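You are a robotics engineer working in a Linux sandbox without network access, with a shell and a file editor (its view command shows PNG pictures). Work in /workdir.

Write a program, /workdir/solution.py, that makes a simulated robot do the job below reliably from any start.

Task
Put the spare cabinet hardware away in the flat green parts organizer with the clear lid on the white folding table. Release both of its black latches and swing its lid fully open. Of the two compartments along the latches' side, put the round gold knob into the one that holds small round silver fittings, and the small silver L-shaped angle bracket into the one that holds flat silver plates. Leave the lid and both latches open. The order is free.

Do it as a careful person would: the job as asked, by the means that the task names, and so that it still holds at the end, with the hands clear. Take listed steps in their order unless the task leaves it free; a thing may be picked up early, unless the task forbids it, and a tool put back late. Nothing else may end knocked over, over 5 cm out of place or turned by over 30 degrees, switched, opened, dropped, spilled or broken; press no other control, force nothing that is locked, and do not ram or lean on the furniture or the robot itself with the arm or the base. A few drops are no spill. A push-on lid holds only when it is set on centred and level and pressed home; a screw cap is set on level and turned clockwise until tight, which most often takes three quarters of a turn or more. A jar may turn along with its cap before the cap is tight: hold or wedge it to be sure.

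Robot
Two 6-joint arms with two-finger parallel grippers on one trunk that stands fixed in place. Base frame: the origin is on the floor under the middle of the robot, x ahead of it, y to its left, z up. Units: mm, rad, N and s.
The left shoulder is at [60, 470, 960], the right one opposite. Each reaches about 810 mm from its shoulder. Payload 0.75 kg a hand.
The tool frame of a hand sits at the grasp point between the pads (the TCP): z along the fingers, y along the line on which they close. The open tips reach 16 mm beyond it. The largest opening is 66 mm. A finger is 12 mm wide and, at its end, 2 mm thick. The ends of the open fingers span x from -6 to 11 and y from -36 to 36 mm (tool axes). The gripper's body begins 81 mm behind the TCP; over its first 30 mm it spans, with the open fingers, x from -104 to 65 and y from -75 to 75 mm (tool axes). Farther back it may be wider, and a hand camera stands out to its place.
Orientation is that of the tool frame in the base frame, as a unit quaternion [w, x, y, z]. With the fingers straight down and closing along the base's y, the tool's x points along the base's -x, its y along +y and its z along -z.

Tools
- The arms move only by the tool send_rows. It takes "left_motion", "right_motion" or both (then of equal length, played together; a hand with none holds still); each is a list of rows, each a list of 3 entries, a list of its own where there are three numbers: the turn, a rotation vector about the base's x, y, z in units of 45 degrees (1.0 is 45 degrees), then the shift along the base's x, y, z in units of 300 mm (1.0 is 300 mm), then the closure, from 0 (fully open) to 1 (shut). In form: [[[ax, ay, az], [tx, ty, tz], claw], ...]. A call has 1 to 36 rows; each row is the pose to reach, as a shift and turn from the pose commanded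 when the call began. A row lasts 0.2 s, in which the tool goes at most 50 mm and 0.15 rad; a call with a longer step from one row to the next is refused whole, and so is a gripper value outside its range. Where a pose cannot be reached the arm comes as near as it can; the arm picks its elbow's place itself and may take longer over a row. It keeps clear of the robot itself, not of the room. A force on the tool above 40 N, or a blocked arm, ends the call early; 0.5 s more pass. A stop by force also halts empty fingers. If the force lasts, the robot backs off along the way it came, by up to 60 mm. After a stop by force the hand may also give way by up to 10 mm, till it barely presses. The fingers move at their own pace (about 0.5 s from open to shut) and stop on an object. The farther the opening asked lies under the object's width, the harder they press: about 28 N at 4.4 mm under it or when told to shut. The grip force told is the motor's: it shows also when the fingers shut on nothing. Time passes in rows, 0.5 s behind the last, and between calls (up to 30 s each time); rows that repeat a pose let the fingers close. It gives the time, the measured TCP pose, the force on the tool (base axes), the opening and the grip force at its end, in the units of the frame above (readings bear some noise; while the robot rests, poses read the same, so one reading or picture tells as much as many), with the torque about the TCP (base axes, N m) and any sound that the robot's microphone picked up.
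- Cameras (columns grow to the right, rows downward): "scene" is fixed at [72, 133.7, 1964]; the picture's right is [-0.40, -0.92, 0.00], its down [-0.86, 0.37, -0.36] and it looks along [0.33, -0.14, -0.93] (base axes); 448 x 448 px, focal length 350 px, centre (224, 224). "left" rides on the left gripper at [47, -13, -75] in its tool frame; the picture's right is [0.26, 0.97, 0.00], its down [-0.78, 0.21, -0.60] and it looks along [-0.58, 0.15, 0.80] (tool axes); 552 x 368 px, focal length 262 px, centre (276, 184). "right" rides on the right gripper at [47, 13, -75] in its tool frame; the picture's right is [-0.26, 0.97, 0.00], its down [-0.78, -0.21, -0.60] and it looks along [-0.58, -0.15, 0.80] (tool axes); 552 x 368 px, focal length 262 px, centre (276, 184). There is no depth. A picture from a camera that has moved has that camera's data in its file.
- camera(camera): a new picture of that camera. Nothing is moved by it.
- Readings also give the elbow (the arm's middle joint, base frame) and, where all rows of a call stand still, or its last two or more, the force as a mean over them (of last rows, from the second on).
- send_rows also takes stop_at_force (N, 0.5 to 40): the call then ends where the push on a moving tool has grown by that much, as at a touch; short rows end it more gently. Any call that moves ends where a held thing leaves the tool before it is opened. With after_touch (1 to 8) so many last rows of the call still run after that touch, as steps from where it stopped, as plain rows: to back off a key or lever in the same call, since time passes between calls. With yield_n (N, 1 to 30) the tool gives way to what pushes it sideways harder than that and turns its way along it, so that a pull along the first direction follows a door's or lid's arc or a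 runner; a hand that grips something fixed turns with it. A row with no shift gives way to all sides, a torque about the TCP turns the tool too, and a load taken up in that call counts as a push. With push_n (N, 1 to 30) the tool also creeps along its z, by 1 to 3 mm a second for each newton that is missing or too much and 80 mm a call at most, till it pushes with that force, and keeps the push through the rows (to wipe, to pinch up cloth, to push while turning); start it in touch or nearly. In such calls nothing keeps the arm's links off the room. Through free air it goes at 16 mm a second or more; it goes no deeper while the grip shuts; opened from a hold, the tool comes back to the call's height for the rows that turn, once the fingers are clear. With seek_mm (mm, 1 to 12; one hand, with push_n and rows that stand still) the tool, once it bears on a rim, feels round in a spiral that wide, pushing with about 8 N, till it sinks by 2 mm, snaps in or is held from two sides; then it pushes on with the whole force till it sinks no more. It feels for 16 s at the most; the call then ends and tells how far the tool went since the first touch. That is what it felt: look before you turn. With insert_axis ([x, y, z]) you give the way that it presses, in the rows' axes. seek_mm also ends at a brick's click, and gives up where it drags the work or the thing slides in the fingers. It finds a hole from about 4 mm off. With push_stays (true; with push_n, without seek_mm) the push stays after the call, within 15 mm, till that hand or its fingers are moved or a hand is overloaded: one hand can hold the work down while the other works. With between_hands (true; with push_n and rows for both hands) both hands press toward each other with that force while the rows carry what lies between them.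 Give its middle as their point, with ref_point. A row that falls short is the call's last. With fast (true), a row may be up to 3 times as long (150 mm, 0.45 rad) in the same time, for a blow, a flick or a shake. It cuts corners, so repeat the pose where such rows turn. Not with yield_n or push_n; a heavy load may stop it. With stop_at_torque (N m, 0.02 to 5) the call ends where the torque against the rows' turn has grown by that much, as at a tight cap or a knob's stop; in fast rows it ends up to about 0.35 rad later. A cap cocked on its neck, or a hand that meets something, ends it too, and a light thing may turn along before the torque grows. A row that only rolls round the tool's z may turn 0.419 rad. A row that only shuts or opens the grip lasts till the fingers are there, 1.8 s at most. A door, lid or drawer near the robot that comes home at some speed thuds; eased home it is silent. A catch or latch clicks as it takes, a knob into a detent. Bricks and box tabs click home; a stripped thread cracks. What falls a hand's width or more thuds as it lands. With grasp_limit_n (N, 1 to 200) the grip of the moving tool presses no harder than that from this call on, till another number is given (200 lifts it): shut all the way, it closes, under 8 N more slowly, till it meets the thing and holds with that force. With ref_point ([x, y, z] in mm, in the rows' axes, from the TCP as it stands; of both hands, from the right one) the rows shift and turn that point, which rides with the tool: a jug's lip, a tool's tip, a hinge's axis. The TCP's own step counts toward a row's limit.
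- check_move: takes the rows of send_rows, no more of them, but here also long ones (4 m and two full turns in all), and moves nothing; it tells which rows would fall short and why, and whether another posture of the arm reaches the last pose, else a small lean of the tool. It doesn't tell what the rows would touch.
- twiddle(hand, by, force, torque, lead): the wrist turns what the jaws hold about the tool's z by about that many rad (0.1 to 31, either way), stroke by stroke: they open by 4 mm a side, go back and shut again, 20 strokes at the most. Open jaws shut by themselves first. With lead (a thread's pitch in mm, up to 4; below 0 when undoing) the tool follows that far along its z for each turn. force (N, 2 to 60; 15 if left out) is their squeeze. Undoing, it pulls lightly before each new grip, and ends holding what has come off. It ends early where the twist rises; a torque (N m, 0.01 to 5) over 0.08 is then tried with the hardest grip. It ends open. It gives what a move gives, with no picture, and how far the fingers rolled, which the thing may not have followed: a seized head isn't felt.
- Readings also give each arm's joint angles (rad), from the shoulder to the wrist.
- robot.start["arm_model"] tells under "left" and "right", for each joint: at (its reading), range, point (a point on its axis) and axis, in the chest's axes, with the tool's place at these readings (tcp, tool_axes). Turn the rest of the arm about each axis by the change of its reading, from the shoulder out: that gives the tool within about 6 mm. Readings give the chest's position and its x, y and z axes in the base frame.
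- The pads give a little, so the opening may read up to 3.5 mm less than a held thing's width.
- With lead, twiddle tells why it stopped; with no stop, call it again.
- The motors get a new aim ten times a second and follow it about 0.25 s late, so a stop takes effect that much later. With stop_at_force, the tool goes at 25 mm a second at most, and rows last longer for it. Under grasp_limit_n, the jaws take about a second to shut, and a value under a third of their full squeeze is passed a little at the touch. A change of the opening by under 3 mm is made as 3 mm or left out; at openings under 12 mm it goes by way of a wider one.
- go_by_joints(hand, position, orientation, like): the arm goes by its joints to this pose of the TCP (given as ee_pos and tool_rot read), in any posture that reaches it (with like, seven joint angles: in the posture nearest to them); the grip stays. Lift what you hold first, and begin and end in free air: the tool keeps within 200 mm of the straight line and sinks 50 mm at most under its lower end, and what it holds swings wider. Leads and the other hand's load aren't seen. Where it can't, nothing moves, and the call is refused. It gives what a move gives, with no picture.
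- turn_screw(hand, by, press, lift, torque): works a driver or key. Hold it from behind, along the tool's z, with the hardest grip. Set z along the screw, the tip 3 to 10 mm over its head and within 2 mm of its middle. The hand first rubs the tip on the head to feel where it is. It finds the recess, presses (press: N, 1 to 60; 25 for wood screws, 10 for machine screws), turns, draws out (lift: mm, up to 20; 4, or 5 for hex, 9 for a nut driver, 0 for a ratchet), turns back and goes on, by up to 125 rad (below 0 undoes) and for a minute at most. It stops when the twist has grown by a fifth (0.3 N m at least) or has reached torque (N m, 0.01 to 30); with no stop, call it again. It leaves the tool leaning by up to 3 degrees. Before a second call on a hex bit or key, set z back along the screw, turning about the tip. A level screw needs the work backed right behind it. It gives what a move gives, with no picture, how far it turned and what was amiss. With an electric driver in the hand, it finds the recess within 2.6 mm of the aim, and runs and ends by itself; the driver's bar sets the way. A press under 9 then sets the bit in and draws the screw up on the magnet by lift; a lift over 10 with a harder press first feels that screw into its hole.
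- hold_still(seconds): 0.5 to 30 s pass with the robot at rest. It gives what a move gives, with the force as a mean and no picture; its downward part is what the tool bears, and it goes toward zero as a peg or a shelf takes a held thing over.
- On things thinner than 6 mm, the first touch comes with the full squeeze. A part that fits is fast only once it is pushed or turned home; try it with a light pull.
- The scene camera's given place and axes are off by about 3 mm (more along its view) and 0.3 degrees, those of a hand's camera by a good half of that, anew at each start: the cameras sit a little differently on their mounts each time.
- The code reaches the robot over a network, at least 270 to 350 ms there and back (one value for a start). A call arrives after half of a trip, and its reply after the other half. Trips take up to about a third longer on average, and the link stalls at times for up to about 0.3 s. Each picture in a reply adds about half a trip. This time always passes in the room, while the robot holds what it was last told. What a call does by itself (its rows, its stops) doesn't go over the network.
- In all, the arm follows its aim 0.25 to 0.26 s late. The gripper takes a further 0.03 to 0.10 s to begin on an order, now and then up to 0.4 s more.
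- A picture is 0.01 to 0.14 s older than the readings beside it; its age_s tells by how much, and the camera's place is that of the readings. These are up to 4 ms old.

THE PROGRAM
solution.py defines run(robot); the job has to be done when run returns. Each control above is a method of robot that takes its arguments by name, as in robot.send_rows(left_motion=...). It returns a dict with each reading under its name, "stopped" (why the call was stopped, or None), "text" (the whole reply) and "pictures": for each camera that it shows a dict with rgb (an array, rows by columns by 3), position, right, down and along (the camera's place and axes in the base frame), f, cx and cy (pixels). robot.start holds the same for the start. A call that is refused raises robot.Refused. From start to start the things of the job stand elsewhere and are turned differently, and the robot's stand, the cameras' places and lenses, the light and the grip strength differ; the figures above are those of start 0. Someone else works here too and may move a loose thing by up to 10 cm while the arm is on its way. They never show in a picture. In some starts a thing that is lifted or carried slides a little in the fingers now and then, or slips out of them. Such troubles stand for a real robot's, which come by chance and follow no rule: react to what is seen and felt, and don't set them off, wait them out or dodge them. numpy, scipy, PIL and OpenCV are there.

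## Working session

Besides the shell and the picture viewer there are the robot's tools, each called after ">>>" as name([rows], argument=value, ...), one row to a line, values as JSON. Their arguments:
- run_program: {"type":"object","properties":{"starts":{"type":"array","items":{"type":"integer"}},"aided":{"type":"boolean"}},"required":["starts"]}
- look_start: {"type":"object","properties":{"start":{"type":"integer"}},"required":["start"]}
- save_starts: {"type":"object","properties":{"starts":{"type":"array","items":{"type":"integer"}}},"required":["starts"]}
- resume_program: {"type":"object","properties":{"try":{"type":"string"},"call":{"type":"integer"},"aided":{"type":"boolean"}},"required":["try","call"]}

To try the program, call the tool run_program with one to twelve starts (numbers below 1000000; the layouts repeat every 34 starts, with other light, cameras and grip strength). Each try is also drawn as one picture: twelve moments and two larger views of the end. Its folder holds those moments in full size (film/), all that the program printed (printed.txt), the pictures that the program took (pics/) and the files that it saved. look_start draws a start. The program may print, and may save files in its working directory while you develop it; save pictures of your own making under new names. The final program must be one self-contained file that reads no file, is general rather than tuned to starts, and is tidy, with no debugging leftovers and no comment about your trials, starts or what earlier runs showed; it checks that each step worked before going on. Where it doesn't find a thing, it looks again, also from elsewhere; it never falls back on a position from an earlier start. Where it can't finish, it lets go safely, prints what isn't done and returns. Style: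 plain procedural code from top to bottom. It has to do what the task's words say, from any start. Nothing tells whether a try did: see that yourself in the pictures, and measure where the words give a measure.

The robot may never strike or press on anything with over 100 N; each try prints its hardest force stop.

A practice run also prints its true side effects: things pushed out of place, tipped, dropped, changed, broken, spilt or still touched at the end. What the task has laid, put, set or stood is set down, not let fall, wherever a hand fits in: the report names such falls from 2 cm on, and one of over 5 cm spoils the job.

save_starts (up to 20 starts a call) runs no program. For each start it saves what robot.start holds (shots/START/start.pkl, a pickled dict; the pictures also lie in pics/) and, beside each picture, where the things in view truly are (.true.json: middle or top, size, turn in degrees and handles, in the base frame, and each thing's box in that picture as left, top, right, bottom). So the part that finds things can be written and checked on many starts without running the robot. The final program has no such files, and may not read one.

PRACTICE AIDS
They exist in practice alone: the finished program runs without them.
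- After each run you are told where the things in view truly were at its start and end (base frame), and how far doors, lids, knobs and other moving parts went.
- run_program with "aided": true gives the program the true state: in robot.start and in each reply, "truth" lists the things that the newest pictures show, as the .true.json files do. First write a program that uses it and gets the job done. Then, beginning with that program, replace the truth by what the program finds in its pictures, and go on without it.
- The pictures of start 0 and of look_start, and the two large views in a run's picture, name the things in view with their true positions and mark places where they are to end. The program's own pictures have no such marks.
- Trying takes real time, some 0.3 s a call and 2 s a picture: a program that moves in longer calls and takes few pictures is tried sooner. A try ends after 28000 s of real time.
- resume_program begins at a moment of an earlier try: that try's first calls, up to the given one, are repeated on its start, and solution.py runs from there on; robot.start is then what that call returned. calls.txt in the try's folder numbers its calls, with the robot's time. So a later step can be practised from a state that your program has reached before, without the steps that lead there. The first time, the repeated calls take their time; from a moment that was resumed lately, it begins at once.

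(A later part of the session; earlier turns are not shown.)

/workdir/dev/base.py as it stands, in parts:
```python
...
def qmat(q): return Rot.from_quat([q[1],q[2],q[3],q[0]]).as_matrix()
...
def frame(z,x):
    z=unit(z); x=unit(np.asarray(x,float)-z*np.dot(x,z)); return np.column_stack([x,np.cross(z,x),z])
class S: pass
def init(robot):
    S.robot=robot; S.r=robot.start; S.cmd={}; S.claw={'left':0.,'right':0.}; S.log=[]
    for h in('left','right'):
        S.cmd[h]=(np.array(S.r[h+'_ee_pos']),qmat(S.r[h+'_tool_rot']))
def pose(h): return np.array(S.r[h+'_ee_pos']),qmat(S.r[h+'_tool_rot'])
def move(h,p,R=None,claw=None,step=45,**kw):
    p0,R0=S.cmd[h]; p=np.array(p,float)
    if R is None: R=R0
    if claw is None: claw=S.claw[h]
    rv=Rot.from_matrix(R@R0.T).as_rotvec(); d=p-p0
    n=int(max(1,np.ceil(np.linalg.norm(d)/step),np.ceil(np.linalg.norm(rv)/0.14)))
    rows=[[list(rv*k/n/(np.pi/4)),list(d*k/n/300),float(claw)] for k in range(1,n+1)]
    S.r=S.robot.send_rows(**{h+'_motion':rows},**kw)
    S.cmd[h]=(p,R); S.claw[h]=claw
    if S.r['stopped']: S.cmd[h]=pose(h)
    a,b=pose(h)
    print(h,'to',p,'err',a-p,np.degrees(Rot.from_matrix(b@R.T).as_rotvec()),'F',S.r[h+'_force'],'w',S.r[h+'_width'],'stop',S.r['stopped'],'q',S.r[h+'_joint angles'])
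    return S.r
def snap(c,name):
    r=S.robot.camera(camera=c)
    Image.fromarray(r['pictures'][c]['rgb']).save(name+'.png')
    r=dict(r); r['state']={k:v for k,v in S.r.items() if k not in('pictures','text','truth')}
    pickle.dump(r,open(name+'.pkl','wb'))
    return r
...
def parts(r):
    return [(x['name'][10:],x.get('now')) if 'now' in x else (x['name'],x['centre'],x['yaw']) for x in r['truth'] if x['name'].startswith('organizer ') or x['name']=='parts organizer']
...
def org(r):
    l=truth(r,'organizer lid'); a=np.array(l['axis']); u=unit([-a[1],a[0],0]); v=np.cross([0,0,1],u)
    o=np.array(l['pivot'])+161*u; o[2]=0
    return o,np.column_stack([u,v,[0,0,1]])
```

View /workdir/dev/m.png

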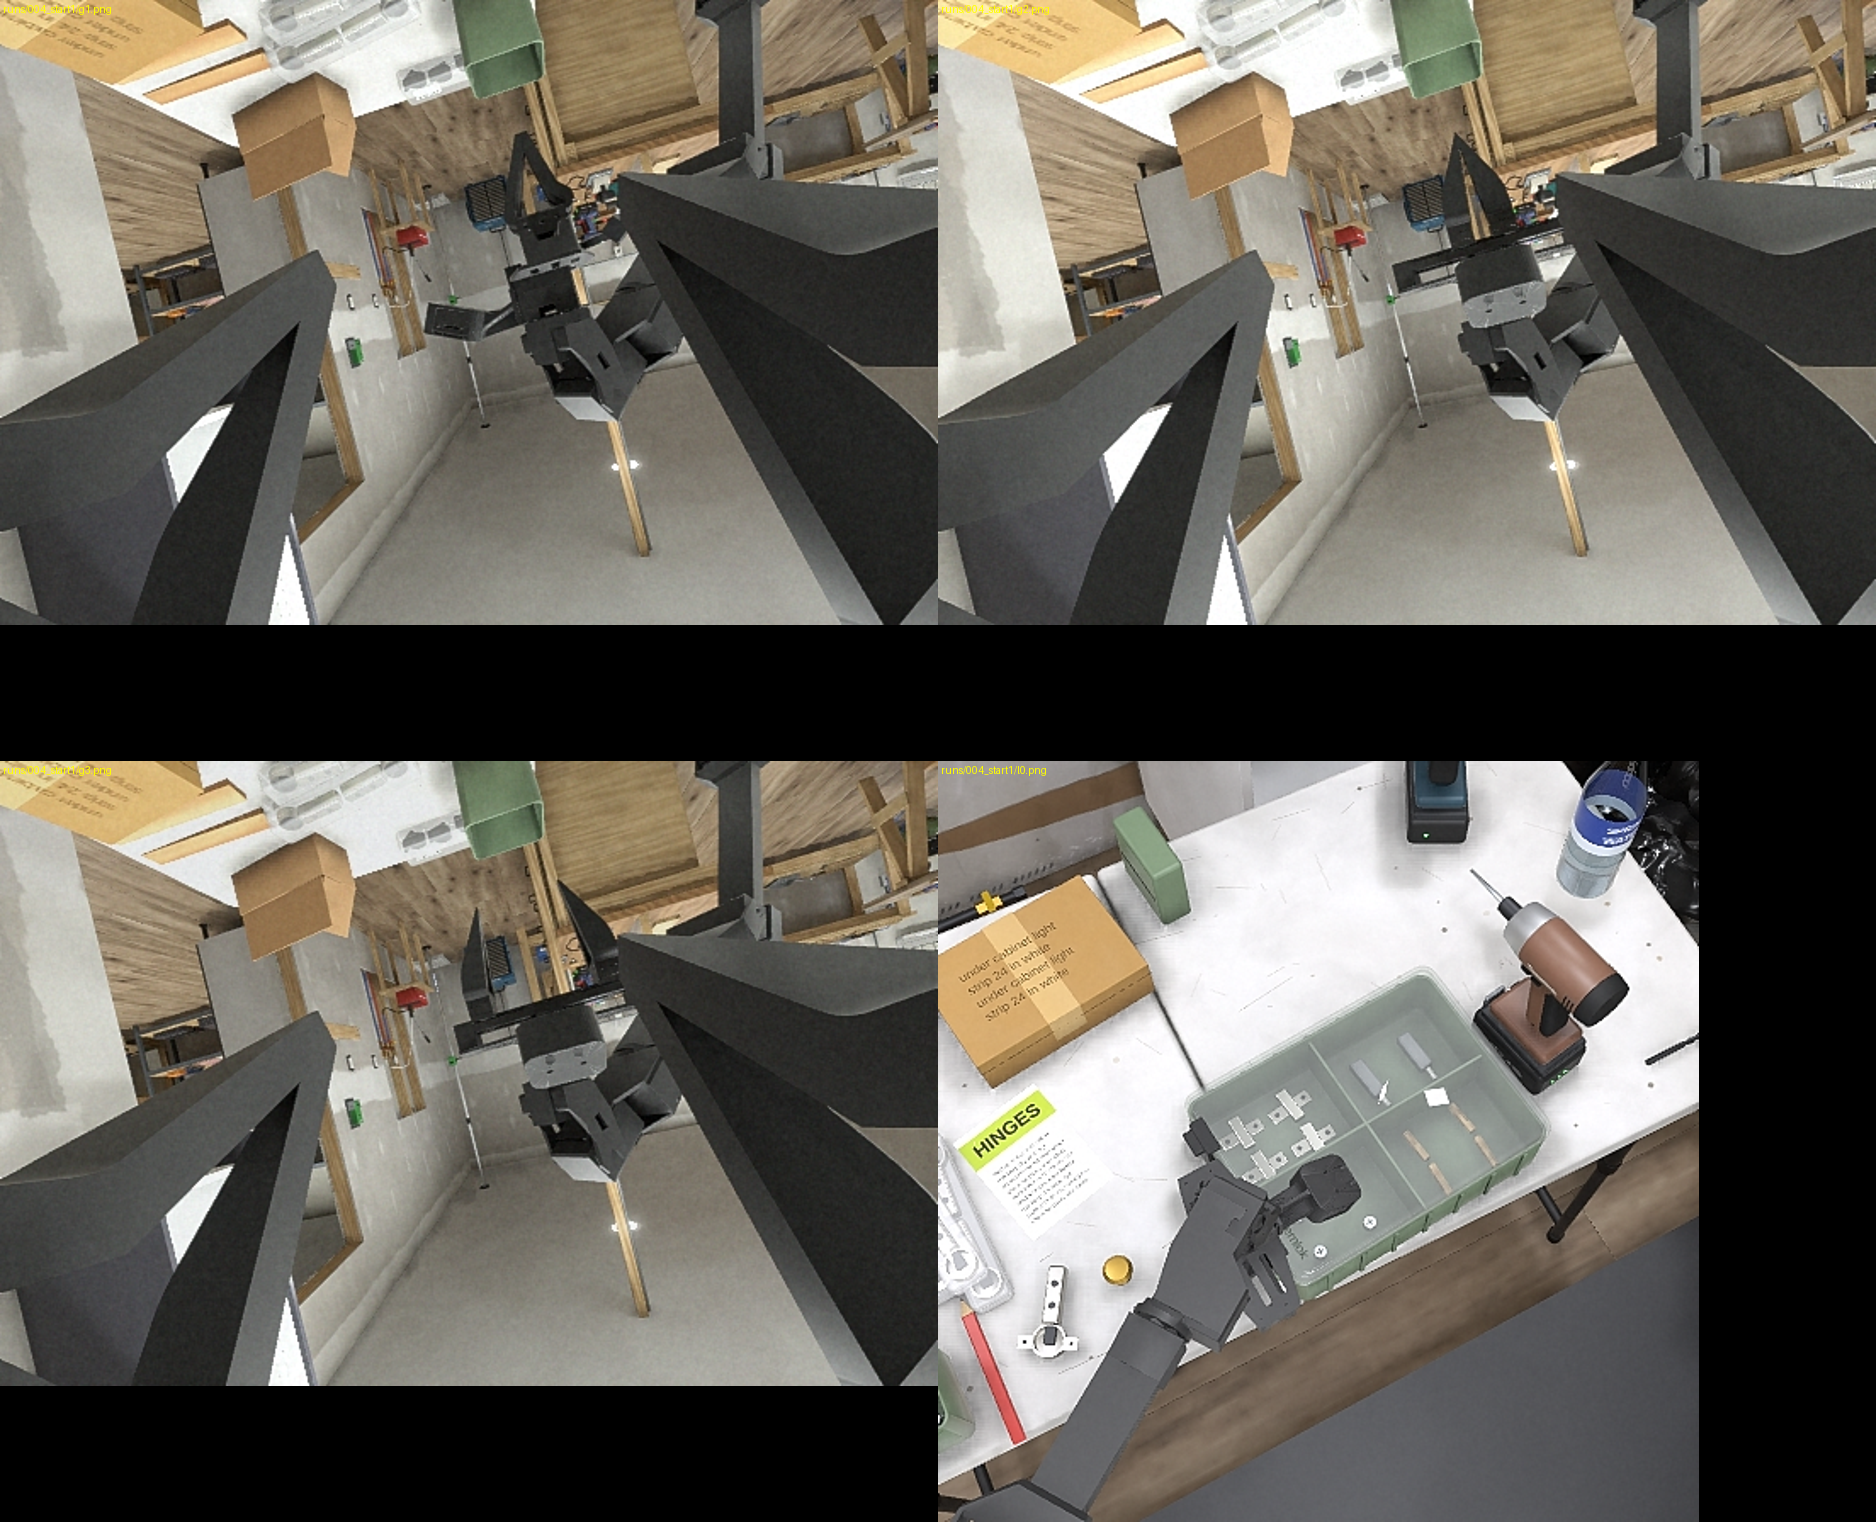

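```bash
cd /workdir; cat > dev/kin.py <<'E'
SH={'left':np.array([60.,470,960]),'right':np.array([60.,-470,960])}
SG={'left':np.array([-1,1,1,-1,1,-1.]),'right':np.ones(6)}
LO=np.array([-3.054,-1.815,0.25,-3.054,-1.832,-3.054]); HI=np.array([3.054,1.2217,3.106,3.054,2.199,3.054])
L1=np.hypot(300,60); A1=np.arctan2(60,300); L2=300.; L3=200.
T0=np.array([[0,0,1.],[0,1,0],[-1,0,0]])
def rx(a): c,s=np.cos(a),np.sin(a); return np.array([[1,0,0],[0,c,-s],[0,s,c]])
def ry(a): c,s=np.cos(a),np.sin(a); return np.array([[c,0,s],[0,1,0],[-s,0,c]])
def rz(a): c,s=np.cos(a),np.sin(a); return np.array([[c,-s,0],[s,c,0],[0,0,1]])
def fk(h,q):
    A=rz(q[0]); e=SH[h]+A@ry(q[1]+A1)@[0,0,L1]; F=A@ry(q[1]+q[2]-np.pi/2); w=e+F[:,0]*L2
    R=F@rx(q[3])@ry(q[4])@rx(q[5])@T0
    return w+R[:,2]*L3,R
def ik(h,p,R):
    w=p-L3*R[:,2]-SH[h]; r=np.hypot(w[0],w[1]); d=np.linalg.norm(w)
    c=(d*d-L1*L1-L2*L2)/(2*L1*L2)
    if abs(c)>1: return None
    b=np.arccos(c); a=np.arctan2(r,w[2])-np.arctan2(L2*np.sin(b),L1+L2*c)
    q=[np.arctan2(w[1],w[0]),a-A1,b+A1]
    M=(rz(q[0])@ry(q[1]+q[2]-np.pi/2)).T@R@T0.T
    q+=[np.arctan2(M[1,0],-M[2,0]),np.arccos(np.clip(M[0,0],-1,1)),np.arctan2(M[0,1],M[0,2])]
    q=np.array(q)
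    return q if np.all(q>LO) and np.all(q<HI) else None
def joints(h): return np.delete(np.array(S.r[h+'_joint angles']),2)*SG[h]
E
cat dev/kin.py >> dev/base.py
python3 - <<'E'
s=open('dev/base.py').read()
s=s.replace("    S.r=S.robot.send_rows(","    if ik(h,p,R) is None: print('UNREACHABLE',p); return\n    qb=joints(h)\n    S.r=S.robot.send_rows(")
s=s.replace("""    print(h,'to',p,'err',a-p,np.degrees(Rot.from_matrix(b@R.T).as_rotvec()),'F',S.r[h+'_force'],'w',S.r[h+'_width'],'stop',S.r['stopped'],'q',S.r[h+'_joint angles'])
""","""    S.log.append((h,qb,ik(h,p,R),joints(h),S.r[h+'_force'],a,b)); pickle.dump(S.log,open('log.pkl','wb'))
    if not S.r['text'].startswith('t:'): print(S.r['text'].split('t: ')[0])
    if S.verbose: print(h,'to',p.round(),'err',(a-p).round(1),'F',S.r[h+'_force'],'w',S.r[h+'_width'],S.r['stopped'] or '')
""").replace("class S: pass","class S: verbose=True")
open('dev/base.py','w').write(s)
E
cat dev/base.py > solution.py; cat >> solution.py <<'E'
def run(robot):
    init(robot)
    o,Ro=org(robot.start); u,v,z=Ro.T
    W=lambda *p:o+Ro@np.array(p,float)
    R=frame([0,0,-1],u)
    S.verbose=False
    move('left',W(200,65,1100),R,claw=1)
    rng=np.random.default_rng(0)
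    for k in range(60):
        q=joints('left')
        if k%6==0: p=np.array([rng.uniform(250,500),rng.uniform(0,300),rng.uniform(1050,1120)]); Rk=frame([rng.uniform(0,.4),rng.uniform(-.4,0),-1],[rng.uniform(-1,0),1,0])
        else: p=p+rng.normal(0,[2,6,12][k%3],3)
        move('left',p,Rk)
    S.verbose=True
    move('left',W(125,65,1030),R,claw=1)
    snap('scene','l0')
    move('left',W(125,65,995),R,step=10)
    move('left',W(125,65,985),R,step=5)
    for k,(uu,zz) in enumerate([(135,985),(145,985),(155,985),(165,985),(175,985),(185,985),(195,982),(205,978)]):
        move('left',W(uu,65,zz),R,step=5)
        print(uu,parts(snap('scene','l%d'%(k+1))))
    move('left',W(200,65,1040),R)
    print(parts(snap('scene','l9')))
E
```

```text
(no output)
```

>>> run_program(starts=[1], aided=true)

```text
start 1: the program ran to its end; ended at 83 s after 68 calls; force stops 0; side effects: organizer was pushed out of place; picture: runs/005_start1/film.png
truly, at the start (base frame, mm): organizer left latch middle [467.0, 89.0, 957.0], turned to 0.0 degrees (shut 0.0, open 60.0); organizer right latch middle [337.0, 79.0, 957.0], turned to 0.0 degrees (shut 0.0, open 60.0); organizer lid middle [414.0, -73.0, 970.0], turned to -0.0 degrees (shut 0.0, open 105.0); brass cabinet knob middle [405.0, 222.0, 893.0], turned 88.0 degrees; organizer's front right compartment top [351.0, -3.0, 884.0], turned -174.0 degrees; angle bracket middle [339.0, 206.0, 900.0], turned -102.0 degrees; green parts cup middle [370.0, 460.0, 935.0], turned -90.0 degrees; impact driver middle [430.0, -300.0, 1018.0], turned 10.0 degrees; cam fitting middle [355.0, 475.0, 890.0], turned -95.0 degrees; cam fitting middle [354.0, 446.0, 890.0], turned -88.0 degrees; twist drill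 bit middle [350.0, -470.0, 884.0], turned -90.0 degrees; cam fitting middle [385.0, 475.0, 890.0], turned -93.0 degrees; cam fitting middle [386.0, 444.0, 890.0], turned -93.0 degrees; impact driver chuck middle [509.0, -286.0, 1071.0], turned to 0.0 degrees (shut 0.0, open 360.0); carpenter pencil middle [367.0, 380.0, 883.0], turned 0.0 degrees; lid middle [600.0, -490.0, 1120.0], turned -90.0 degrees
truly, at the end (base frame, mm): organizer left latch middle [464.0, 132.0, 957.0], turned to 0.0 degrees (shut 0.0, open 60.0); organizer lid middle [376.0, -14.0, 970.0], turned to -0.0 degrees (shut 0.0, open 105.0); brass cabinet knob middle [405.0, 222.0, 893.0], turned 88.0 degrees; angle bracket middle [339.0, 206.0, 900.0], turned -102.0 degrees; cam fitting middle [302.0, 41.0, 890.0], turned 171.0 degrees; cam fitting middle [350.0, 34.0, 890.0], turned 167.0 degrees; parts organizer middle [377.0, -12.0, 916.0], turned 171.0 degrees; hinge mounting plate middle [464.0, 15.0, 889.0], turned 176.0 degrees; fluted dowel middle [289.0, -51.0, 889.0], turned 168.0 degrees; fluted dowel middle [335.0, -58.0, 889.0], turned 175.0 degrees; cup hinge middle [400.0, 300.0, 888.0], turned -30.0 degrees; impact driver middle [430.0, -300.0, 1018.0], turned 10.0 degrees; door damper middle [431.0, -72.0, 891.0], turned 174.0 degrees; fluted dowel middle [280.0, -112.0, 889.0], turned 169.0 degrees; twist drill bit middle [350.0, -470.0, 884.0], turned -90.0 degrees; fluted dowel middle [326.0, -119.0, 889.0], turned 176.0 degrees
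truly, parts that move: organizer left latch turns from 0 (shut) to 60 (open) degrees: 0 at the start, 0 to 0 on the way, 0 at the end; organizer right latch turns from 0 (shut) to 60 (open) degrees: 0 at the start, 0 to 0 on the way, 0 at the end; organizer lid turns from 0 (shut) to 105 (open) degrees: -0 at the start, -0 to -0 on the way, -0 at the end; impact driver chuck turns from 0 (shut) to 360 (open) degrees: 0 at the start, 0 to 0 on the way, 0 at the end
UNREACHABLE [ 393.91   82.51 1123.01]
UNREACHABLE [ 391.27   81.18 1124.88]
UNREACHABLE [ 391.56   93.2  1126.01]
UNREACHABLE [ 482.75   12.15 1101.24]
UNREACHABLE [ 483.41   11.7  1102.45]
UNREACHABLE [ 491.74    2.6  1119.5 ]
UNREACHABLE [ 493.19    4.29 1121.83]
UNREACHABLE [ 497.92    9.35 1122.29]
UNREACHABLE [ 480.8     7.73 1113.05]
UNREACHABLE [ 457.45    2.99 1075.55]
UNREACHABLE [ 452.35   -0.08 1075.48]
UNREACHABLE [ 434.53    3.53 1074.21]
UNREACHABLE [ 432.16   -1.27 1075.24]
UNREACHABLE [ 430.37   -4.45 1073.82]
UNREACHABLE [ 452.17   -5.04 1074.86]
left to [ 341.   47. 1030.] err [ 0.2  2.7 -4. ] F [-14.5, 23.3, -11.0] w 0.0 
left to [341.  47. 995.] err [ 0.3  0.3 -3.6] F [12.8, -18.7, 16.0] w 0.0 
left to [341.  47. 985.] err [0.2 0.5 6.3] F [11.1, -15.9, 19.9] w 0.0 
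left to [340.  57. 985.] err [-1.1 -5.3  6.4] F [13.5, -24.0, 20.1] w 0.0 
135 [('left latch', 0.0), ('lid', -0.0), ('parts organizer', [412.0, -68.0, 916.0], -176.0)]
left to [340.  67. 985.] err [-2.  -5.1  6.4] F [12.4, -23.5, 19.2] w 0.0 
145 [('left latch', 0.0), ('lid', -0.0), ('parts organizer', [405.0, -61.0, 916.0], -178.0)]
left to [339.  77. 985.] err [-2.8 -6.4  6.3] F [12.0, -22.9, 18.9] w 0.0 
155 [('left latch', 0.0), ('lid', -0.0), ('parts organizer', [401.0, -54.0, 916.0], -179.0)]
left to [338.  87. 985.] err [-2.6 -6.4  6.4] F [11.6, -21.2, 19.2] w 0.0 
165 [('left latch', 0.0), ('lid', -0.0), ('parts organizer', [395.0, -47.0, 916.0], 178.0)]
left to [338.  97. 985.] err [-2.2 -7.3  6.4] F [10.9, -22.0, 18.0] w 0.0 
175 [('left latch', 0.0), ('lid', -0.0), ('parts organizer', [391.0, -40.0, 916.0], 176.0)]
left to [337. 107. 985.] err [-2.  -7.3  6.1] F [11.9, -20.8, 17.7] w 0.0 
185 [('left latch', 0.0), ('lid', -0.0), ('parts organizer', [385.0, -31.0, 916.0], 174.0)]
left to [336. 117. 982.] err [-1.6 -8.1  9.2] F [10.1, -20.9, 20.2] w 0.0 
195 [('left latch', 0.0), ('lid', -0.0), ('parts organizer', [381.0, -24.0, 916.0], 173.0)]
left to [336. 127. 978.] err [-1.7 -9.2 13.3] F [10.9, -21.8, 23.0] w 0.0 
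205 [('left latch', 0.0), ('lid', -0.0), ('parts organizer', [378.0, -16.0, 916.0], 171.0)]
left to [ 336.  122. 1040.] err [-1.   1.3 -4.8] F [-12.7, 15.4, -8.9] w 0.0 
[('left latch', 0.0), ('lid', -0.0), ('parts organizer', [377.0, -12.0, 916.0], 171.0)]
```

```bash
cd /workdir; python3 - <<'E'
import pickle,numpy as np
np.set_printoptions(precision=0,suppress=True,linewidth=200,formatter={'float':lambda x:'%5.0f'%x})
L=pickle.load(open('runs/005_start1/log.pkl','rb'))
prev=None
for h,qb,qc,qa,F,p,R in L:
    print('dcmd',1000*(qc-(prev if prev is not None else qb)),'moved',1000*(qa-qb),'err',1000*(qa-qc),'F',np.array(F))
    prev=qc
E
```

```text
dcmd [ -899   666  -602    -2   -75   602] moved [ -892   661  -585   -11   -77   606] err [    7    -5    17    -9    -2     4] F [   -8    11    -7]
dcmd [   79   286  -308   -47   -37    51] moved [   72   271  -276   -40   -49    47] err [   -0   -20    49    -2   -14     1] F [  -19    20   -11]
dcmd [   19     1    14    -1   -13    19] moved [   19     7   -10    -2    -9    19] err [   -0   -13    26    -3   -10     0] F [   -4     4     2]
dcmd [  -32   -31    52     2   -23   -30] moved [  -26     0    45     0   -24   -26] err [    6    17    19    -5   -11     5] F [   17   -17    10]
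dcmd [   -7   -20    43     1   -23    -6] moved [   -9    -2    37     0   -19    -9] err [    4    35    13    -6    -7     2] F [   23   -23    10]
dcmd [  -11    -5    15     1   -11   -10] moved [   -8    -7    15     0   -11    -8] err [    7    33    13    -6    -7     4] F [   22   -24    10]
dcmd [   24   -34    64    -1   -28    25] moved [   15   -33    63     0   -30    19] err [   -2    35    12    -5    -9    -2] F [   20   -23    10]
dcmd [  -76  -780   897    86  -391    39] moved [  -66  -785   878    79  -376    47] err [    8    29    -7   -12     6     6] F [    9   -10     7]
dcmd [  -21    -4    -1     7     6   -22] moved [  -23   -14    11    10    -4   -16] err [    6    19     5   -10    -4    12] F [    8    -7     3]
dcmd [  -41   -17    22    14    -3   -42] moved [  -40   -14    15    14     0   -43] err [    7    22    -2    -9    -1    11] F [    9   -10     8]
dcmd [    4     1    -3    -1     2     4] moved [    0    -2     0     0     0     0] err [    3    19     1    -8    -3     6] F [    6    -7     1]
dcmd [  -13    -4   -12     4    17   -13] moved [  -12     0    -3     4    17   -11] err [    4    23    10    -8    -3     8] F [    0     2   -10]
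dcmd [   21    80  -138    -8    56    25] moved [   14    51  -131    -2    56    19] err [   -3    -6    17    -2    -3     2] F [   -8     9   -11]
dcmd [  104   388  -301     6  -193  -248] moved [  108   385  -288    -2  -197  -239] err [    1    -9    31   -10    -7    11] F [  -12    14    -7]
dcmd [   32     6   -15   -15     8    35] moved [   30    12   -28   -12     5    28] err [   -1    -3    18    -8   -10     4] F [  -13    14   -10]
dcmd [  -26   -33    19    12    15   -27] moved [  -16     0     0     5    16   -17] err [    9    30    -2   -14    -9    14] F [   14   -14     6]
dcmd [   -3    -8     8     2     0    -4] moved [   -5    -5     7     4     2    -6] err [    8    33    -3   -12    -7    12] F [   15   -14     5]
dcmd [   -4    28   -25     2    -3    -4] moved [   -4    -2    -4     2     2    -5] err [    7     3    18   -12    -3    11] F [  -10    13    -9]
dcmd [  -31    36  -121    12    86   -27] moved [  -33    28  -115    12    76   -29] err [    6    -5    24   -12   -13     9] F [  -13    15   -12]
dcmd [   17   382  -649   -26   632  -207] moved [   11   377  -639   -16   625  -210] err [   -0   -10    34    -2   -21     5] F [  -20    22   -16]
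dcmd [  -20   -55    82     1   -27   -21] moved [  -16    -1    41     0    -5   -23] err [    4    44    -7    -3     1     4] F [   23   -26    16]
dcmd [    2    69  -167     2    98     7] moved [    0    21  -140     2    87     0] err [    2    -4    20    -3   -10    -3] F [  -18    22   -16]
dcmd [  350  -608  1134    73  -714   845] moved [  345  -571  1098    66  -689   850] err [   -3    33   -16    -9    15     2] F [   14    -9     6]
dcmd [   20   -20    33    -5   -15    19] moved [   23   -23    38    -3   -19    25] err [   -0    31   -11    -7    11     8] F [   15   -10     6]
dcmd [   -5   -31    -5     0    36    -1] moved [    0   -31     2     0    28     2] err [    5    31    -4    -7     3    10] F [   10    -5     0]
dcmd [   -2     3     6     1    -8    -4] moved [    0    -2     0     0     0     0] err [    7    26   -10    -8    11    14] F [   13    -8     6]
dcmd [   -5   -29    14     1    16    -3] moved [   -7   -28    16     0     6    -4] err [    5    27    -7    -9     1    13] F [   16    -7     5]
dcmd [  -35    17   -54     8    41   -31] moved [  -33     0   -34     7    39   -31] err [    7    10    13   -10    -1    13] F [   -6     5   -10]
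dcmd [ -559   230  -332    34   193  -912] moved [ -559   213  -317    42   180  -918] err [    7    -7    28    -2   -14     7] F [   -7    16   -11]
dcmd [    6    -0   -27    -1    25    10] moved [   -1     5   -33     0    28     1] err [    0    -2    22    -1   -12    -2] F [   -9    17   -12]
dcmd [   13   -30   -16    -2    43    20] moved [   12     0   -11     0    41    20] err [   -1    28    26     1   -14    -3] F [   -2     2    -9]
dcmd [   -0    22   -38     0    16     2] moved [    0    -1   -36     0    16     1] err [   -1     5    29     1   -14    -4] F [   -6    10   -11]
dcmd [    7    -3    -3    -1     5     8] moved [    7     1    -9    -2     9    11] err [   -1     9    23     0   -10    -1] F [   -6    10   -12]
dcmd [   15    -9    26    -3   -20    11] moved [   12     0     0    -2    -7    10] err [   -4    18    -3     1     2    -2] F [    5   -13    10]
dcmd [  525  -330   527  -158  -114   722] moved [  532  -321   520  -164  -110   732] err [    3    27   -11    -5     6     7] F [   12    -8     7]
dcmd [   14    -0     3    -1    -3    14] moved [   16    -2     7    -3    -4    13] err [    5    25    -7    -6     5     6] F [   13    -8     8]
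dcmd [    5   -69   145    -0   -77     6] moved [    7   -71   140    -2   -71     9] err [    6    23   -12    -8    11    10] F [   12    -8     6]
dcmd [   -2    -0     7     0    -7    -2] moved [    0    -4    13     0   -11     0] err [    8    19    -6    -8     7    12] F [   13    -7     5]
dcmd [    3    13    -4    -0    -9     3] moved [    0     0     0     0    -7    -2] err [    6     6    -3    -8     9     7] F [    6    -3     5]
dcmd [   -6    24   -80     1    55    -6] moved [   -2     7   -55     0    42    -1] err [    9   -11    22    -8    -4    12] F [   -9     6    -9]
dcmd [ -306   259  -227   186  -309  -918] moved [ -307   260  -226   181  -307  -915] err [    8   -10    23   -13    -2    15] F [  -10    12    -7]
dcmd [   14   -26    58    -3   -34     9] moved [    4     4    34     7   -31    -7] err [   -2    20    -1    -4     1    -1] F [    8   -11     7]
dcmd [  -25    -3   -20     8    27   -22] moved [  -19    -2     0     9    17   -23] err [    3    21    19    -2    -9    -2] F [   -2     4   -10]
dcmd [   -5     1    10     3    -9    -7] moved [   -6     0    -4     3    -2    -7] err [    2    20     5    -2    -2    -2] F [    7    -6     2]
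dcmd [   18    -2    12    -6   -13    17] moved [    9     0     7     0   -10    11] err [   -7    22     0     4     1    -8] F [   10   -13     7]
dcmd [  -23    44   -37    10    -3   -27] moved [  -12    16   -16     4    -5   -19] err [    5    -6    21    -2    -0     0] F [   -9    13    -6]
dcmd [ -118   500  -758  -194   618   618] moved [ -117   501  -754  -195   605   614] err [    5    -5    25    -3   -13    -4] F [  -14    23   -11]
dcmd [    0   -18   148     0  -130     0] moved [   -4    -7   126     1  -118     0] err [    1     5     3    -2    -1    -4] F [   13   -19    16]
dcmd [    0    -1    35     0   -34    -0] moved [    0   -18    32     0   -33     0] err [    1   -12     1    -2    -0    -4] F [   11   -16    20]
dcmd [   10   -38    63     0   -26    10] moved [    2   -35    55     0   -41    12] err [   -7    -9    -8    -2   -16    -1] F [   14   -24    20]
dcmd [   10   -36    59     0   -23    10] moved [    7   -35    60     0   -19    11] err [  -10    -9    -7    -2   -12    -1] F [   12   -24    19]
dcmd [   11   -34    55     0   -21    11] moved [    9   -33    52    -1   -21    10] err [  -11    -8   -10    -3   -11    -1] F [   12   -23    19]
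dcmd [   11   -32    52     0   -19    11] moved [   12   -31    51     0   -17    11] err [  -10    -6   -11    -3    -9    -1] F [   12   -21    19]
dcmd [   11   -31    49     0   -18    11] moved [   11   -28    45    -2   -18    12] err [  -11    -3   -15    -5    -9    -1] F [   11   -22    18]
dcmd [   12   -30    47     0   -17    12] moved [   12   -30    45     0   -15    12] err [  -11    -3   -17    -5    -7    -0] F [   12   -21    18]
dcmd [   12   -28    53     0   -25    12] moved [   12   -33    51    -4   -25    16] err [  -11    -8   -18    -9    -8     3] F [   10   -21    20]
dcmd [   13   -26    53     0   -27    13] moved [   12   -35    52     0   -29    12] err [  -11   -17   -19    -9   -10     3] F [   11   -22    23]
dcmd [   -6    -1  -207     0   207    -6] moved [    9    16  -171     2   207    -2] err [    4    -0    17    -7   -11     7] F [  -13    15    -9]
```

```bash
cd /workdir; cat > dev/mot.py <<'E'
BIAS=np.array([2,13,9,-4,-2,3])*1e-3; PLAY=np.array([4,18,15,4,8,6])*1e-3
def send(h,qs,claw=None,**kw):
    if claw is None: claw=S.claw[h]
    p0,R0=S.cmd[h]; rows=[]
    for q in qs:
        p,R=fk(h,q); rows.append([list(Rot.from_matrix(R@R0.T).as_rotvec()/(np.pi/4)),list((p-p0)/300),float(claw)])
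    S.r=S.robot.send_rows(**{h+'_motion':rows},**kw); S.claw[h]=claw
    S.cmd[h]=(p,R); S.qc[h]=qs[-1]
    if S.r['stopped']: S.cmd[h]=pose(h); S.qc[h]=joints(h); print(S.r['stopped'])
    if not S.r['text'].startswith('t:') and not S.r['stopped']: print(S.r['text'].split('t: ')[0])
    if 'sound' in S.r['text']: print([l for l in S.r['text'].split('\n') if 'sound' in l])
def follow(h,qs,claw=None,**kw):
    last=joints(h); off=S.qc[h]-last; out=[]
    for q in qs:
        d=q-last; m=np.abs(d)>0.002
        off=np.where(m,np.sign(d)*PLAY-BIAS,off); last=np.where(m,q,last); out.append(q+off)
    rows=[]; prev=S.qc[h]
    for q in out:
        (pa,Ra),(pb,Rb)=fk(h,prev),fk(h,q)
        n=int(max(np.linalg.norm(pb-pa)/44,Rot.from_matrix(Rb@Ra.T).magnitude()/0.135))+1
        rows+=[prev+(q-prev)*k/n for k in range(1,n+1)]; prev=q
    for i in range(0,len(rows),36):
        send(h,rows[i:i+36],claw,**kw)
        if S.r['stopped']: break
def line(h,p0,R0,p,R,step):
    rv=Rot.from_matrix(R@R0.T).as_rotvec(); n=int(max(np.linalg.norm(p-p0)/step,np.linalg.norm(rv)/0.11))+1
    return [ik(h,p0+(p-p0)*k/n,Rot.from_rotvec(rv*k/n).as_matrix()@R0) for k in range(1,n+1)]
def go(h,p,R=None,claw=None,step=30,fine=0,joint=False,**kw):
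    p=np.array(p,float); p0,R0=fk(h,joints(h))
    if R is None: R=R0
    q=ik(h,p,R)
    qs=list(np.linspace(joints(h),q,12)[1:]) if joint else line(h,p0,R0,p,R,step)
    if any(x is None for x in qs): print('UNREACHABLE',p); return
    follow(h,qs,claw,**kw); es=[pose(h)[0]-p]
    for k in range(fine):
        if np.linalg.norm(es[-1])<1.2: break
        e=q-joints(h); off=S.qc[h]-joints(h)+BIAS
        same=np.sign(e)*off>0.4*PLAY
        send(h,[S.qc[h]+np.where(np.abs(e)<0.0015,0,np.where(same,e,e+np.sign(e)*0.8*PLAY-off))])
        es.append(pose(h)[0]-p)
    if S.verbose: print(h,'to',p.round(),'err',*[e.round(1) for e in es],'F',S.r[h+'_force'],'w',S.r[h+'_width'])
def init2(robot):
    init(robot); S.qc={h:joints(h) for h in SH}
E
cat dev/base.py dev/mot.py > solution.py; cat >> solution.py <<'E'
def run(robot):
    init2(robot)
    o,Ro=org(robot.start); u,v,z=Ro.T
    W=lambda *p:o+Ro@np.array(p,float)
    R=frame([0,0,-1],u)
    go('left',W(130,65,1040),R,claw=1,joint=True,fine=3)
    go('left',W(130,65,1005),R,step=10,fine=3)
    go('left',W(130,65,995),R,step=5,fine=3)
    for k,(uu,zz) in enumerate([(136,994),(142,994),(148,994),(154,994),(162,994),(170,994),(180,992),(190,988),(200,982)]):
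        go('left',W(uu,65,zz),R,step=3)
        print(uu,parts(snap('scene','l%d'%(k+1))))
    go('left',W(200,65,1040),R)
    print(parts(snap('scene','l9')))
E
```

```text
(no output)
```

>>> run_program(starts=[1], aided=true)

```text
start 1: the program ran to its end; ended at 35 s after 26 calls; force stops 0; side effects: organizer was pushed out of place; picture: runs/006_start1/film.png
truly, at the start (base frame, mm): organizer left latch middle [467.0, 89.0, 957.0], turned to 0.0 degrees (shut 0.0, open 60.0); organizer right latch middle [337.0, 79.0, 957.0], turned to 0.0 degrees (shut 0.0, open 60.0); organizer lid middle [414.0, -73.0, 970.0], turned to -0.0 degrees (shut 0.0, open 105.0); brass cabinet knob middle [405.0, 222.0, 893.0], turned 88.0 degrees; organizer's front right compartment top [351.0, -3.0, 884.0], turned -174.0 degrees; angle bracket middle [339.0, 206.0, 900.0], turned -102.0 degrees; green parts cup middle [370.0, 460.0, 935.0], turned -90.0 degrees; impact driver middle [430.0, -300.0, 1018.0], turned 10.0 degrees; cam fitting middle [355.0, 475.0, 890.0], turned -95.0 degrees; cam fitting middle [354.0, 446.0, 890.0], turned -88.0 degrees; twist drill bit middle [350.0, -470.0, 884.0], turned -90.0 degrees; cam fitting middle [385.0, 475.0, 890.0], turned -93.0 degrees; cam fitting middle [386.0, 444.0, 890.0], turned -93.0 degrees; impact driver chuck middle [509.0, -286.0, 1071.0], turned to 0.0 degrees (shut 0.0, open 360.0); carpenter pencil middle [367.0, 380.0, 883.0], turned 0.0 degrees; lid middle [600.0, -490.0, 1120.0], turned -90.0 degrees
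truly, at the end (base frame, mm): organizer left latch middle [472.0, 131.0, 957.0], turned to 0.0 degrees (shut 0.0, open 60.0); organizer lid middle [396.0, -22.0, 970.0], turned to -0.0 degrees (shut 0.0, open 105.0); brass cabinet knob middle [405.0, 222.0, 893.0], turned 88.0 degrees; organizer's front right compartment top [344.0, 56.0, 884.0], turned 178.0 degrees; angle bracket middle [339.0, 206.0, 900.0], turned -102.0 degrees; cam fitting middle [316.0, 24.0, 890.0], turned 176.0 degrees; cam fitting middle [366.0, 22.0, 890.0], turned 171.0 degrees; parts organizer middle [396.0, -20.0, 916.0], turned 176.0 degrees; hinge mounting plate middle [486.0, 77.0, 889.0], turned 175.0 degrees; hinge mounting plate middle [481.0, 14.0, 889.0], turned -180.0 degrees; fluted dowel middle [312.0, -69.0, 889.0], turned 174.0 degrees; fluted dowel middle [359.0, -71.0, 889.0], turned -179.0 degrees; cup hinge middle [400.0, 300.0, 888.0], turned -30.0 degrees; impact driver middle [430.0, -300.0, 1018.0], turned 10.0 degrees; door damper middle [455.0, -75.0, 891.0], turned 179.0 degrees; twist drill bit middle [350.0, -470.0, 884.0], turned -90.0 degrees
truly, parts that move: organizer left latch turns from 0 (shut) to 60 (open) degrees: 0 at the start, 0 to 0 on the way, 0 at the end; organizer right latch turns from 0 (shut) to 60 (open) degrees: 0 at the start, 0 to 0 on the way, 0 at the end; organizer lid turns from 0 (shut) to 105 (open) degrees: -0 at the start, -0 to -0 on the way, -0 at the end; impact driver chuck turns from 0 (shut) to 360 (open) degrees: 0 at the start, 0 to 0 on the way, 0 at the end
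left to [ 341.   52. 1040.] err [ 0.9 -3.3 -1. ] [-0.1 -0.4 -0.4] F [-4.1, 8.0, -10.7] w 0.0
left to [ 341.   52. 1005.] err [-0.3 -0.2 -5.7] [-0.1 -0.1 -1.1] F [-2.1, 2.9, -10.1] w 0.0
left to [341.  52. 995.] err [-0.1  0.  -2.8] [-0.3  0.2 -0.1] F [-14.4, 20.1, -9.0] w 0.0
left to [340.  58. 994.] err [-0.6 -1.8 -2.3] F [12.9, -23.3, 7.8] w 0.0
136 [('left latch', 0.0), ('lid', -0.0), ('parts organizer', [414.0, -71.0, 916.0], -176.0)]
left to [340.  64. 994.] err [-1.3 -0.2 -2.5] F [15.0, -24.1, 5.9] w 0.0
142 [('left latch', 0.0), ('lid', -0.0), ('parts organizer', [413.0, -69.0, 916.0], -176.0)]
left to [340.  70. 994.] err [-0.5 -1.5 -2.5] F [13.9, -23.1, 5.8] w 0.0
148 [('left latch', 0.0), ('lid', -0.0), ('parts organizer', [412.0, -65.0, 916.0], -177.0)]
left to [339.  76. 994.] err [-1.3 -2.4 -2.4] F [14.2, -22.8, 5.8] w 0.0
154 [('left latch', 0.0), ('lid', -0.0), ('parts organizer', [410.0, -60.0, 916.0], -177.0)]
left to [339.  84. 994.] err [-2.5 -3.5 -2.6] F [12.1, -19.1, 3.3] w 0.0
162 [('left latch', 0.0), ('lid', -0.0), ('parts organizer', [408.0, -55.0, 916.0], -178.0)]
left to [338.  92. 994.] err [-0.8 -2.2 -2.1] F [13.1, -22.4, 4.6] w 0.0
170 [('left latch', 0.0), ('lid', -0.0), ('parts organizer', [406.0, -47.0, 916.0], -180.0)]
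left to [337. 102. 992.] err [-1.2 -1.8 -0.7] F [12.9, -21.5, 6.4] w 0.0
180 [('left latch', 0.0), ('lid', -0.0), ('parts organizer', [404.0, -38.0, 916.0], 179.0)]
left to [337. 112. 988.] err [-1.  -3.   3.3] F [12.3, -20.8, 8.4] w 0.0
190 [('left latch', 0.0), ('lid', -0.0), ('parts organizer', [401.0, -31.0, 916.0], 178.0)]
left to [336. 122. 982.] err [-1.  -3.5  9.2] F [11.6, -20.6, 10.9] w 0.0
200 [('left latch', 0.0), ('lid', -0.0), ('parts organizer', [397.0, -23.0, 916.0], 176.0)]
left to [ 336.  122. 1040.] err [1.  0.8 1.6] F [-12.3, 15.0, -8.8] w 0.0
[('left latch', 0.0), ('lid', -0.0), ('parts organizer', [396.0, -20.0, 916.0], 176.0)]
```

```bash
cd /workdir; cat dev/base.py dev/mot.py > solution.py; cat >> solution.py <<'E'
import time
def run(robot):
    init2(robot)
    o,Ro=org(robot.start); u,v,z=Ro.T
    W=lambda *p:o+Ro@np.array(p,float)
    R=frame([0,0,-1],u); Rr=frame([0,0,-1],-u)
    go('right',[260,-300,1200],frame([0.3,0.3,-1],[-1,-1,0]),joint=True)
    go('right',W(-60,50,1100),Rr,joint=True)
    go('right',W(-60,50,1005),Rr,fine=2)
    go('right',W(-60,50,970),Rr,step=5)
    go('left',W(130,65,1040),R,claw=1,joint=True,fine=3)
    for vv in (65,-65):
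        go('left',W(130,vv,1040),R,fine=1)
        go('left',W(130,vv,1005),R,step=10,fine=3)
        go('left',W(130,vv,995),R,step=5,fine=3)
        for k,(uu,zz) in enumerate([(136,994),(142,994),(148,994),(154,994),(162,994),(170,994),(180,992),(190,988),(200,982),(210,976)]):
            go('left',W(uu,vv,zz),R,step=3)
            if k%3==0: 
                t=time.time(); print(uu,parts(snap('left','l%d_%d'%(k+1,vv))),time.time()-t)
        go('left',W(210,vv,1040),R)
        t=time.time(); print(parts(snap('scene','l9_%d'%vv)),time.time()-t)
    go('right',W(-60,50,1100),Rr)
    go('right',[260,-300,1200],frame([0.3,0.3,-1],[-1,-1,0]),joint=True)
E
```

```text
(no output)
```

>>> run_program(starts=[1], aided=true)

```text
start 1: the program ran to its end; ended at 113 s after 51 calls; force stops 2, the hardest at 40 N; side effects: none; picture: runs/007_start1/film.png
truly, at the start (base frame, mm): organizer left latch middle [467.0, 89.0, 957.0], turned to 0.0 degrees (shut 0.0, open 60.0); organizer right latch middle [337.0, 79.0, 957.0], turned to 0.0 degrees (shut 0.0, open 60.0); organizer lid middle [414.0, -73.0, 970.0], turned to -0.0 degrees (shut 0.0, open 105.0); brass cabinet knob middle [405.0, 222.0, 893.0], turned 88.0 degrees; organizer's front right compartment top [351.0, -3.0, 884.0], turned -174.0 degrees; angle bracket middle [339.0, 206.0, 900.0], turned -102.0 degrees; green parts cup middle [370.0, 460.0, 935.0], turned -90.0 degrees; impact driver middle [430.0, -300.0, 1018.0], turned 10.0 degrees; cam fitting middle [355.0, 475.0, 890.0], turned -95.0 degrees; cam fitting middle [354.0, 446.0, 890.0], turned -88.0 degrees; twist drill bit middle [350.0, -470.0, 884.0], turned -90.0 degrees; cam fitting middle [385.0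, 475.0, 890.0], turned -93.0 degrees; cam fitting middle [386.0, 444.0, 890.0], turned -93.0 degrees; impact driver chuck middle [509.0, -286.0, 1071.0], turned to 0.0 degrees (shut 0.0, open 360.0); carpenter pencil middle [367.0, 380.0, 883.0], turned 0.0 degrees; lid middle [600.0, -490.0, 1120.0], turned -90.0 degrees
truly, at the end (base frame, mm): organizer left latch middle [467.0, 89.0, 957.0], turned to 0.0 degrees (shut 0.0, open 60.0); organizer right latch middle [337.0, 79.0, 957.0], turned to 0.0 degrees (shut 0.0, open 60.0); organizer lid middle [414.0, -74.0, 970.0], turned to -0.0 degrees (shut 0.0, open 105.0); organizer's front right compartment top [352.0, -4.0, 884.0], turned -174.0 degrees; angle bracket middle [339.0, 206.0, 900.0], turned -102.0 degrees; organizer's front left compartment top [465.0, 5.0, 884.0], turned -174.0 degrees; hinge mounting plate middle [488.0, 38.0, 889.0], turned -176.0 degrees; hinge mounting plate middle [439.0, 34.0, 889.0], turned -174.0 degrees; hinge mounting plate middle [492.0, -25.0, 889.0], turned -171.0 degrees; cam fitting middle [373.0, 28.0, 890.0], turned -171.0 degrees; hinge mounting plate middle [444.0, -29.0, 889.0], turned -177.0 degrees; cam fitting middle [378.0, -33.0, 890.0], turned 180.0 degrees; parts organizer middle [414.0, -71.0, 916.0], turned -176.0 degrees; cam fitting middle [326.0, 25.0, 890.0], turned -178.0 degrees; impact driver middle [430.0, -300.0, 1018.0], turned 10.0 degrees; cam fitting middle [330.0, -37.0, 890.0], turned -176.0 degrees
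truly, parts that move: organizer left latch turns from 0 (shut) to 60 (open) degrees: 0 at the start, 0 to 0 on the way, 0 at the end; organizer right latch turns from 0 (shut) to 60 (open) degrees: 0 at the start, 0 to 0 on the way, 0 at the end; organizer lid turns from 0 (shut) to 105 (open) degrees: -0 at the start, -0 to -0 on the way, -0 at the end; impact driver chuck turns from 0 (shut) to 360 (open) degrees: 0 at the start, 0 to 0 on the way, 0 at the end
eft to [339.  84. 994.] err [ 3.6 -6.3 47. ] F [5.4, -6.9, 3.3] w 0.0
left to [338.  92. 994.] err [ 2.5 -5.  50.8] F [7.0, -10.5, 5.8] w 0.0
left to [337. 102. 992.] err [ 4.2 -7.  47.1] F [8.1, -13.0, 6.8] w 0.0
180 [('left latch', 0.0), ('right latch', 0.0), ('lid', -0.0), ('parts organizer', [414.0, -71.0, 916.0], -176.0)] 2.1041829586029053
left to [337. 112. 988.] err [ 2.9 -7.3 50. ] F [7.0, -9.1, 5.7] w 0.0
left to [336. 122. 982.] err [ 1.4 -6.6 52.2] F [5.6, -9.2, 7.9] w 0.0
left to [335. 132. 976.] err [ 2.7 -4.4 56.9] F [0.6, -1.0, 4.7] w 0.0
210 [('left latch', 0.0), ('right latch', 0.0), ('lid', -0.0), ('parts organizer', [414.0, -71.0, 916.0], -176.0)] 1.695268154144287
left to [ 335.  132. 1040.] err [ 2.7 -6.4 60.8] F [-12.4, 15.0, -12.3] w 0.0
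[('left latch', 0.0), ('right latch', 0.0), ('lid', -0.0), ('parts organizer', [414.0, -71.0, 916.0], -176.0)] 1.7924892902374268
UNREACHABLE [ 470.52   60.83 1040.  ]
UNREACHABLE [ 470.52   60.83 1005.  ]
UNREACHABLE [470.52  60.83 995.  ]
UNREACHABLE [470.1   66.81 994.  ]
136 [('left latch', 0.0), ('right latch', 0.0), ('lid', -0.0), ('parts organizer', [414.0, -71.0, 916.0], -176.0)] 2.587482213973999
UNREACHABLE [469.68  72.8  994.  ]
UNREACHABLE [469.26  78.78 994.  ]
UNREACHABLE [468.85  84.77 994.  ]
154 [('left latch', 0.0), ('right latch', 0.0), ('lid', -0.0), ('parts organizer', [414.0, -71.0, 916.0], -176.0)] 2.518217086791992
left to [468.  93. 994.] err [ 1.6 -4.7 57.4] F [-12.1, 10.0, -5.4] w 0.0
left to [468. 101. 994.] err [  2.4 -12.6  57.3] F [-11.1, 8.1, -4.0] w 0.0
left to [467. 111. 992.] err [  3.1 -23.   70.9] F [-6.6, 5.7, -1.3] w 0.0
180 [('left latch', 0.0), ('right latch', 0.0), ('lid', -0.0), ('parts organizer', [414.0, -71.0, 916.0], -176.0)] 1.4806432723999023
left to [466. 121. 988.] err [  3.7 -33.1  75.9] F [-2.0, 0.8, 1.8] w 0.0
left to [466. 131. 982.] err [  5.5 -44.1  80.6] F [0.1, -0.3, 0.8] w 0.0
left to [465. 141. 976.] err [  6.1 -53.8  87. ] F [-3.5, 2.3, -2.3] w 0.0
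210 [('left latch', 0.0), ('right latch', 0.0), ('lid', -0.0), ('parts organizer', [414.0, -71.0, 916.0], -176.0)] 1.6719999313354492
left to [ 465.  141. 1040.] err [  6.6 -54.2  23.5] F [1.7, -0.8, -0.2] w 0.0
[('left latch', 0.0), ('right latch', 0.0), ('lid', -0.0), ('parts organizer', [414.0, -71.0, 916.0], -176.0)] 1.4116437435150146
right to [ 369. -137. 1100.] err [ 1.3 -0.9  7.4] F [-16.1, -16.0, -12.5] w 65.9
right to [ 260. -300. 1200.] err [-1.2 -1.6  9.2] F [6.8, 6.6, 13.6] w 65.9
```

```bash
cd /workdir; head -20 runs/007*/printed.txt; tail -3 runs/007*/calls.txt
```

```text
right to [ 260. -300. 1200.] err [-3.6 -0.4  3.6] F [7.0, 4.0, 9.9] w 65.9
right to [ 369. -137. 1100.] err [-2.1 -1.   1.1] F [-15.4, -17.4, -15.0] w 65.9
right to [ 369. -137. 1005.] err [-1.8  0.8 -2.9] [-1.1  0.8 -0.8] [-1.3 -1.2 -3.1] F [13.5, 15.3, 3.6] w 65.9
stopped in row 7 (right hand): the force on the tool passed its limit at 40 N (the readings are from after the stop); the commanded pose is now the measured one
right to [ 369. -137.  970.] err [-0.3 -1.8 20.9] F [-3.7, -4.4, -0.7] w 65.9
left to [ 341.   52. 1040.] err [-0.6 -1.6  0.2] [ 1.1 -2.5  0.1] [-0.   3.5 -4. ] [ 0.1 -2.1  0.4] F [5.5, -7.2, -0.8] w 0.0
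left to [ 341.   52. 1040.] err [-0.3 -1.9  0.8] [-1.5 -0.2  3.3] F [-16.2, 23.8, -12.9] w 0.0
left to [ 341.   52. 1005.] err [ 0.1 -1.7 18.4] [-0.7 -1.5 17.8] [-0.3  0.3 19.2] [ 3.7 -2.5 17.8] F [-2.2, 6.0, 37.6] w 0.0
stopped in row 7 (left hand): the force on the tool passed its limit at 40 N (the readings are from after the stop) (hand on the other arm); the commanded pose is now the measured one
left to [341.  52. 995.] err [ 4.4 -3.4 26.1] [ 0.5 -1.7 26.5] [ 0.2 -1.6 26.3] [-0.1 -1.3 25.6] F [8.5, -13.4, 22.3] w 0.0
left to [340.  58. 994.] err [ 3.7 -8.8 42.1] F [11.3, -18.8, 7.7] w 0.0
136 [('left latch', 0.0), ('right latch', 0.0), ('lid', -0.0), ('parts organizer', [414.0, -71.0, 916.0], -176.0)] 1.7733359336853027
left to [340.  64. 994.] err [ 2.3 -5.  43.7] F [5.7, -9.3, 1.1] w 0.0
left to [340.  70. 994.] err [ 4.  -6.9 43.9] F [10.1, -15.7, 7.0] w 0.0
left to [339.  76. 994.] err [ 2.1 -4.4 49.1] F [7.7, -11.3, 7.3] w 0.0
154 [('left latch', 0.0), ('right latch', 0.0), ('lid', -0.0), ('parts organizer', [414.0, -71.0, 916.0], -176.0)] 1.6178460121154785
left to [339.  84. 994.] err [ 3.6 -6.3 47. ] F [5.4, -6.9, 3.3] w 0.0
left to [338.  92. 994.] err [ 2.5 -5.  50.8] F [7.0, -10.5, 5.8] w 0.0
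left to [337. 102. 992.] err [ 4.2 -7.  47.1] F [8.1, -13.0, 6.8] w 0.0
180 [('left latch', 0.0), ('right latch', 0.0), ('lid', -0.0), ('parts organizer', [414.0, -71.0, 916.0], -176.0)] 2.1041829586029053
49 107.7 s camera
50 109.6 s send_rows
51 112.7 s send_rows
```

```bash
cd /workdir; python3 - <<'E'
import sys; sys.path.insert(0,'dev')
from base import *
from PIL import ImageDraw
out=[]
for n,ax in(('g1',0),('g2',1),('g3',1)):
    r=pickle.load(open(f'runs/004_start1/{n}.pkl','rb')); c=r['pictures']['right']; st=r['state']
    p=np.array(st['left_ee_pos']); R=qmat(st['left_tool_rot'])
    a,z=np.meshgrid(np.arange(-130,130,0.45),np.arange(-270,50,0.45))
    X=p+a[...,None]*R[:,ax]+z[...,None]*R[:,2]-c['position']
    d=X@c['along']; mx=c['cx']+c['f']*(X@c['right'])/d-.5; my=c['cy']+c['f']*(X@c['down'])/d-.5
    im=cv2.remap((255*(c['rgb']/255.)**.6).astype('uint8'),mx.astype('f4'),my.astype('f4'),cv2.INTER_CUBIC)
    j=Image.fromarray(im); D=ImageDraw.Draw(j)
    for aa in range(-120,130,20):
        D.text(((aa+130)/.45-8,0),str(aa),fill='red')
        for zz in range(-260,50,20): D.ellipse([(aa+130)/.45-1,(zz+270)/.45-1,(aa+130)/.45+1,(zz+270)/.45+1],fill='red'); D.text((0,(zz+270)/.45-5),str(zz),fill='red')
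    out.append(np.array(j))
Image.fromarray(np.hstack(out)).save('dev/z.png')
E
```

```text
(no output)
```

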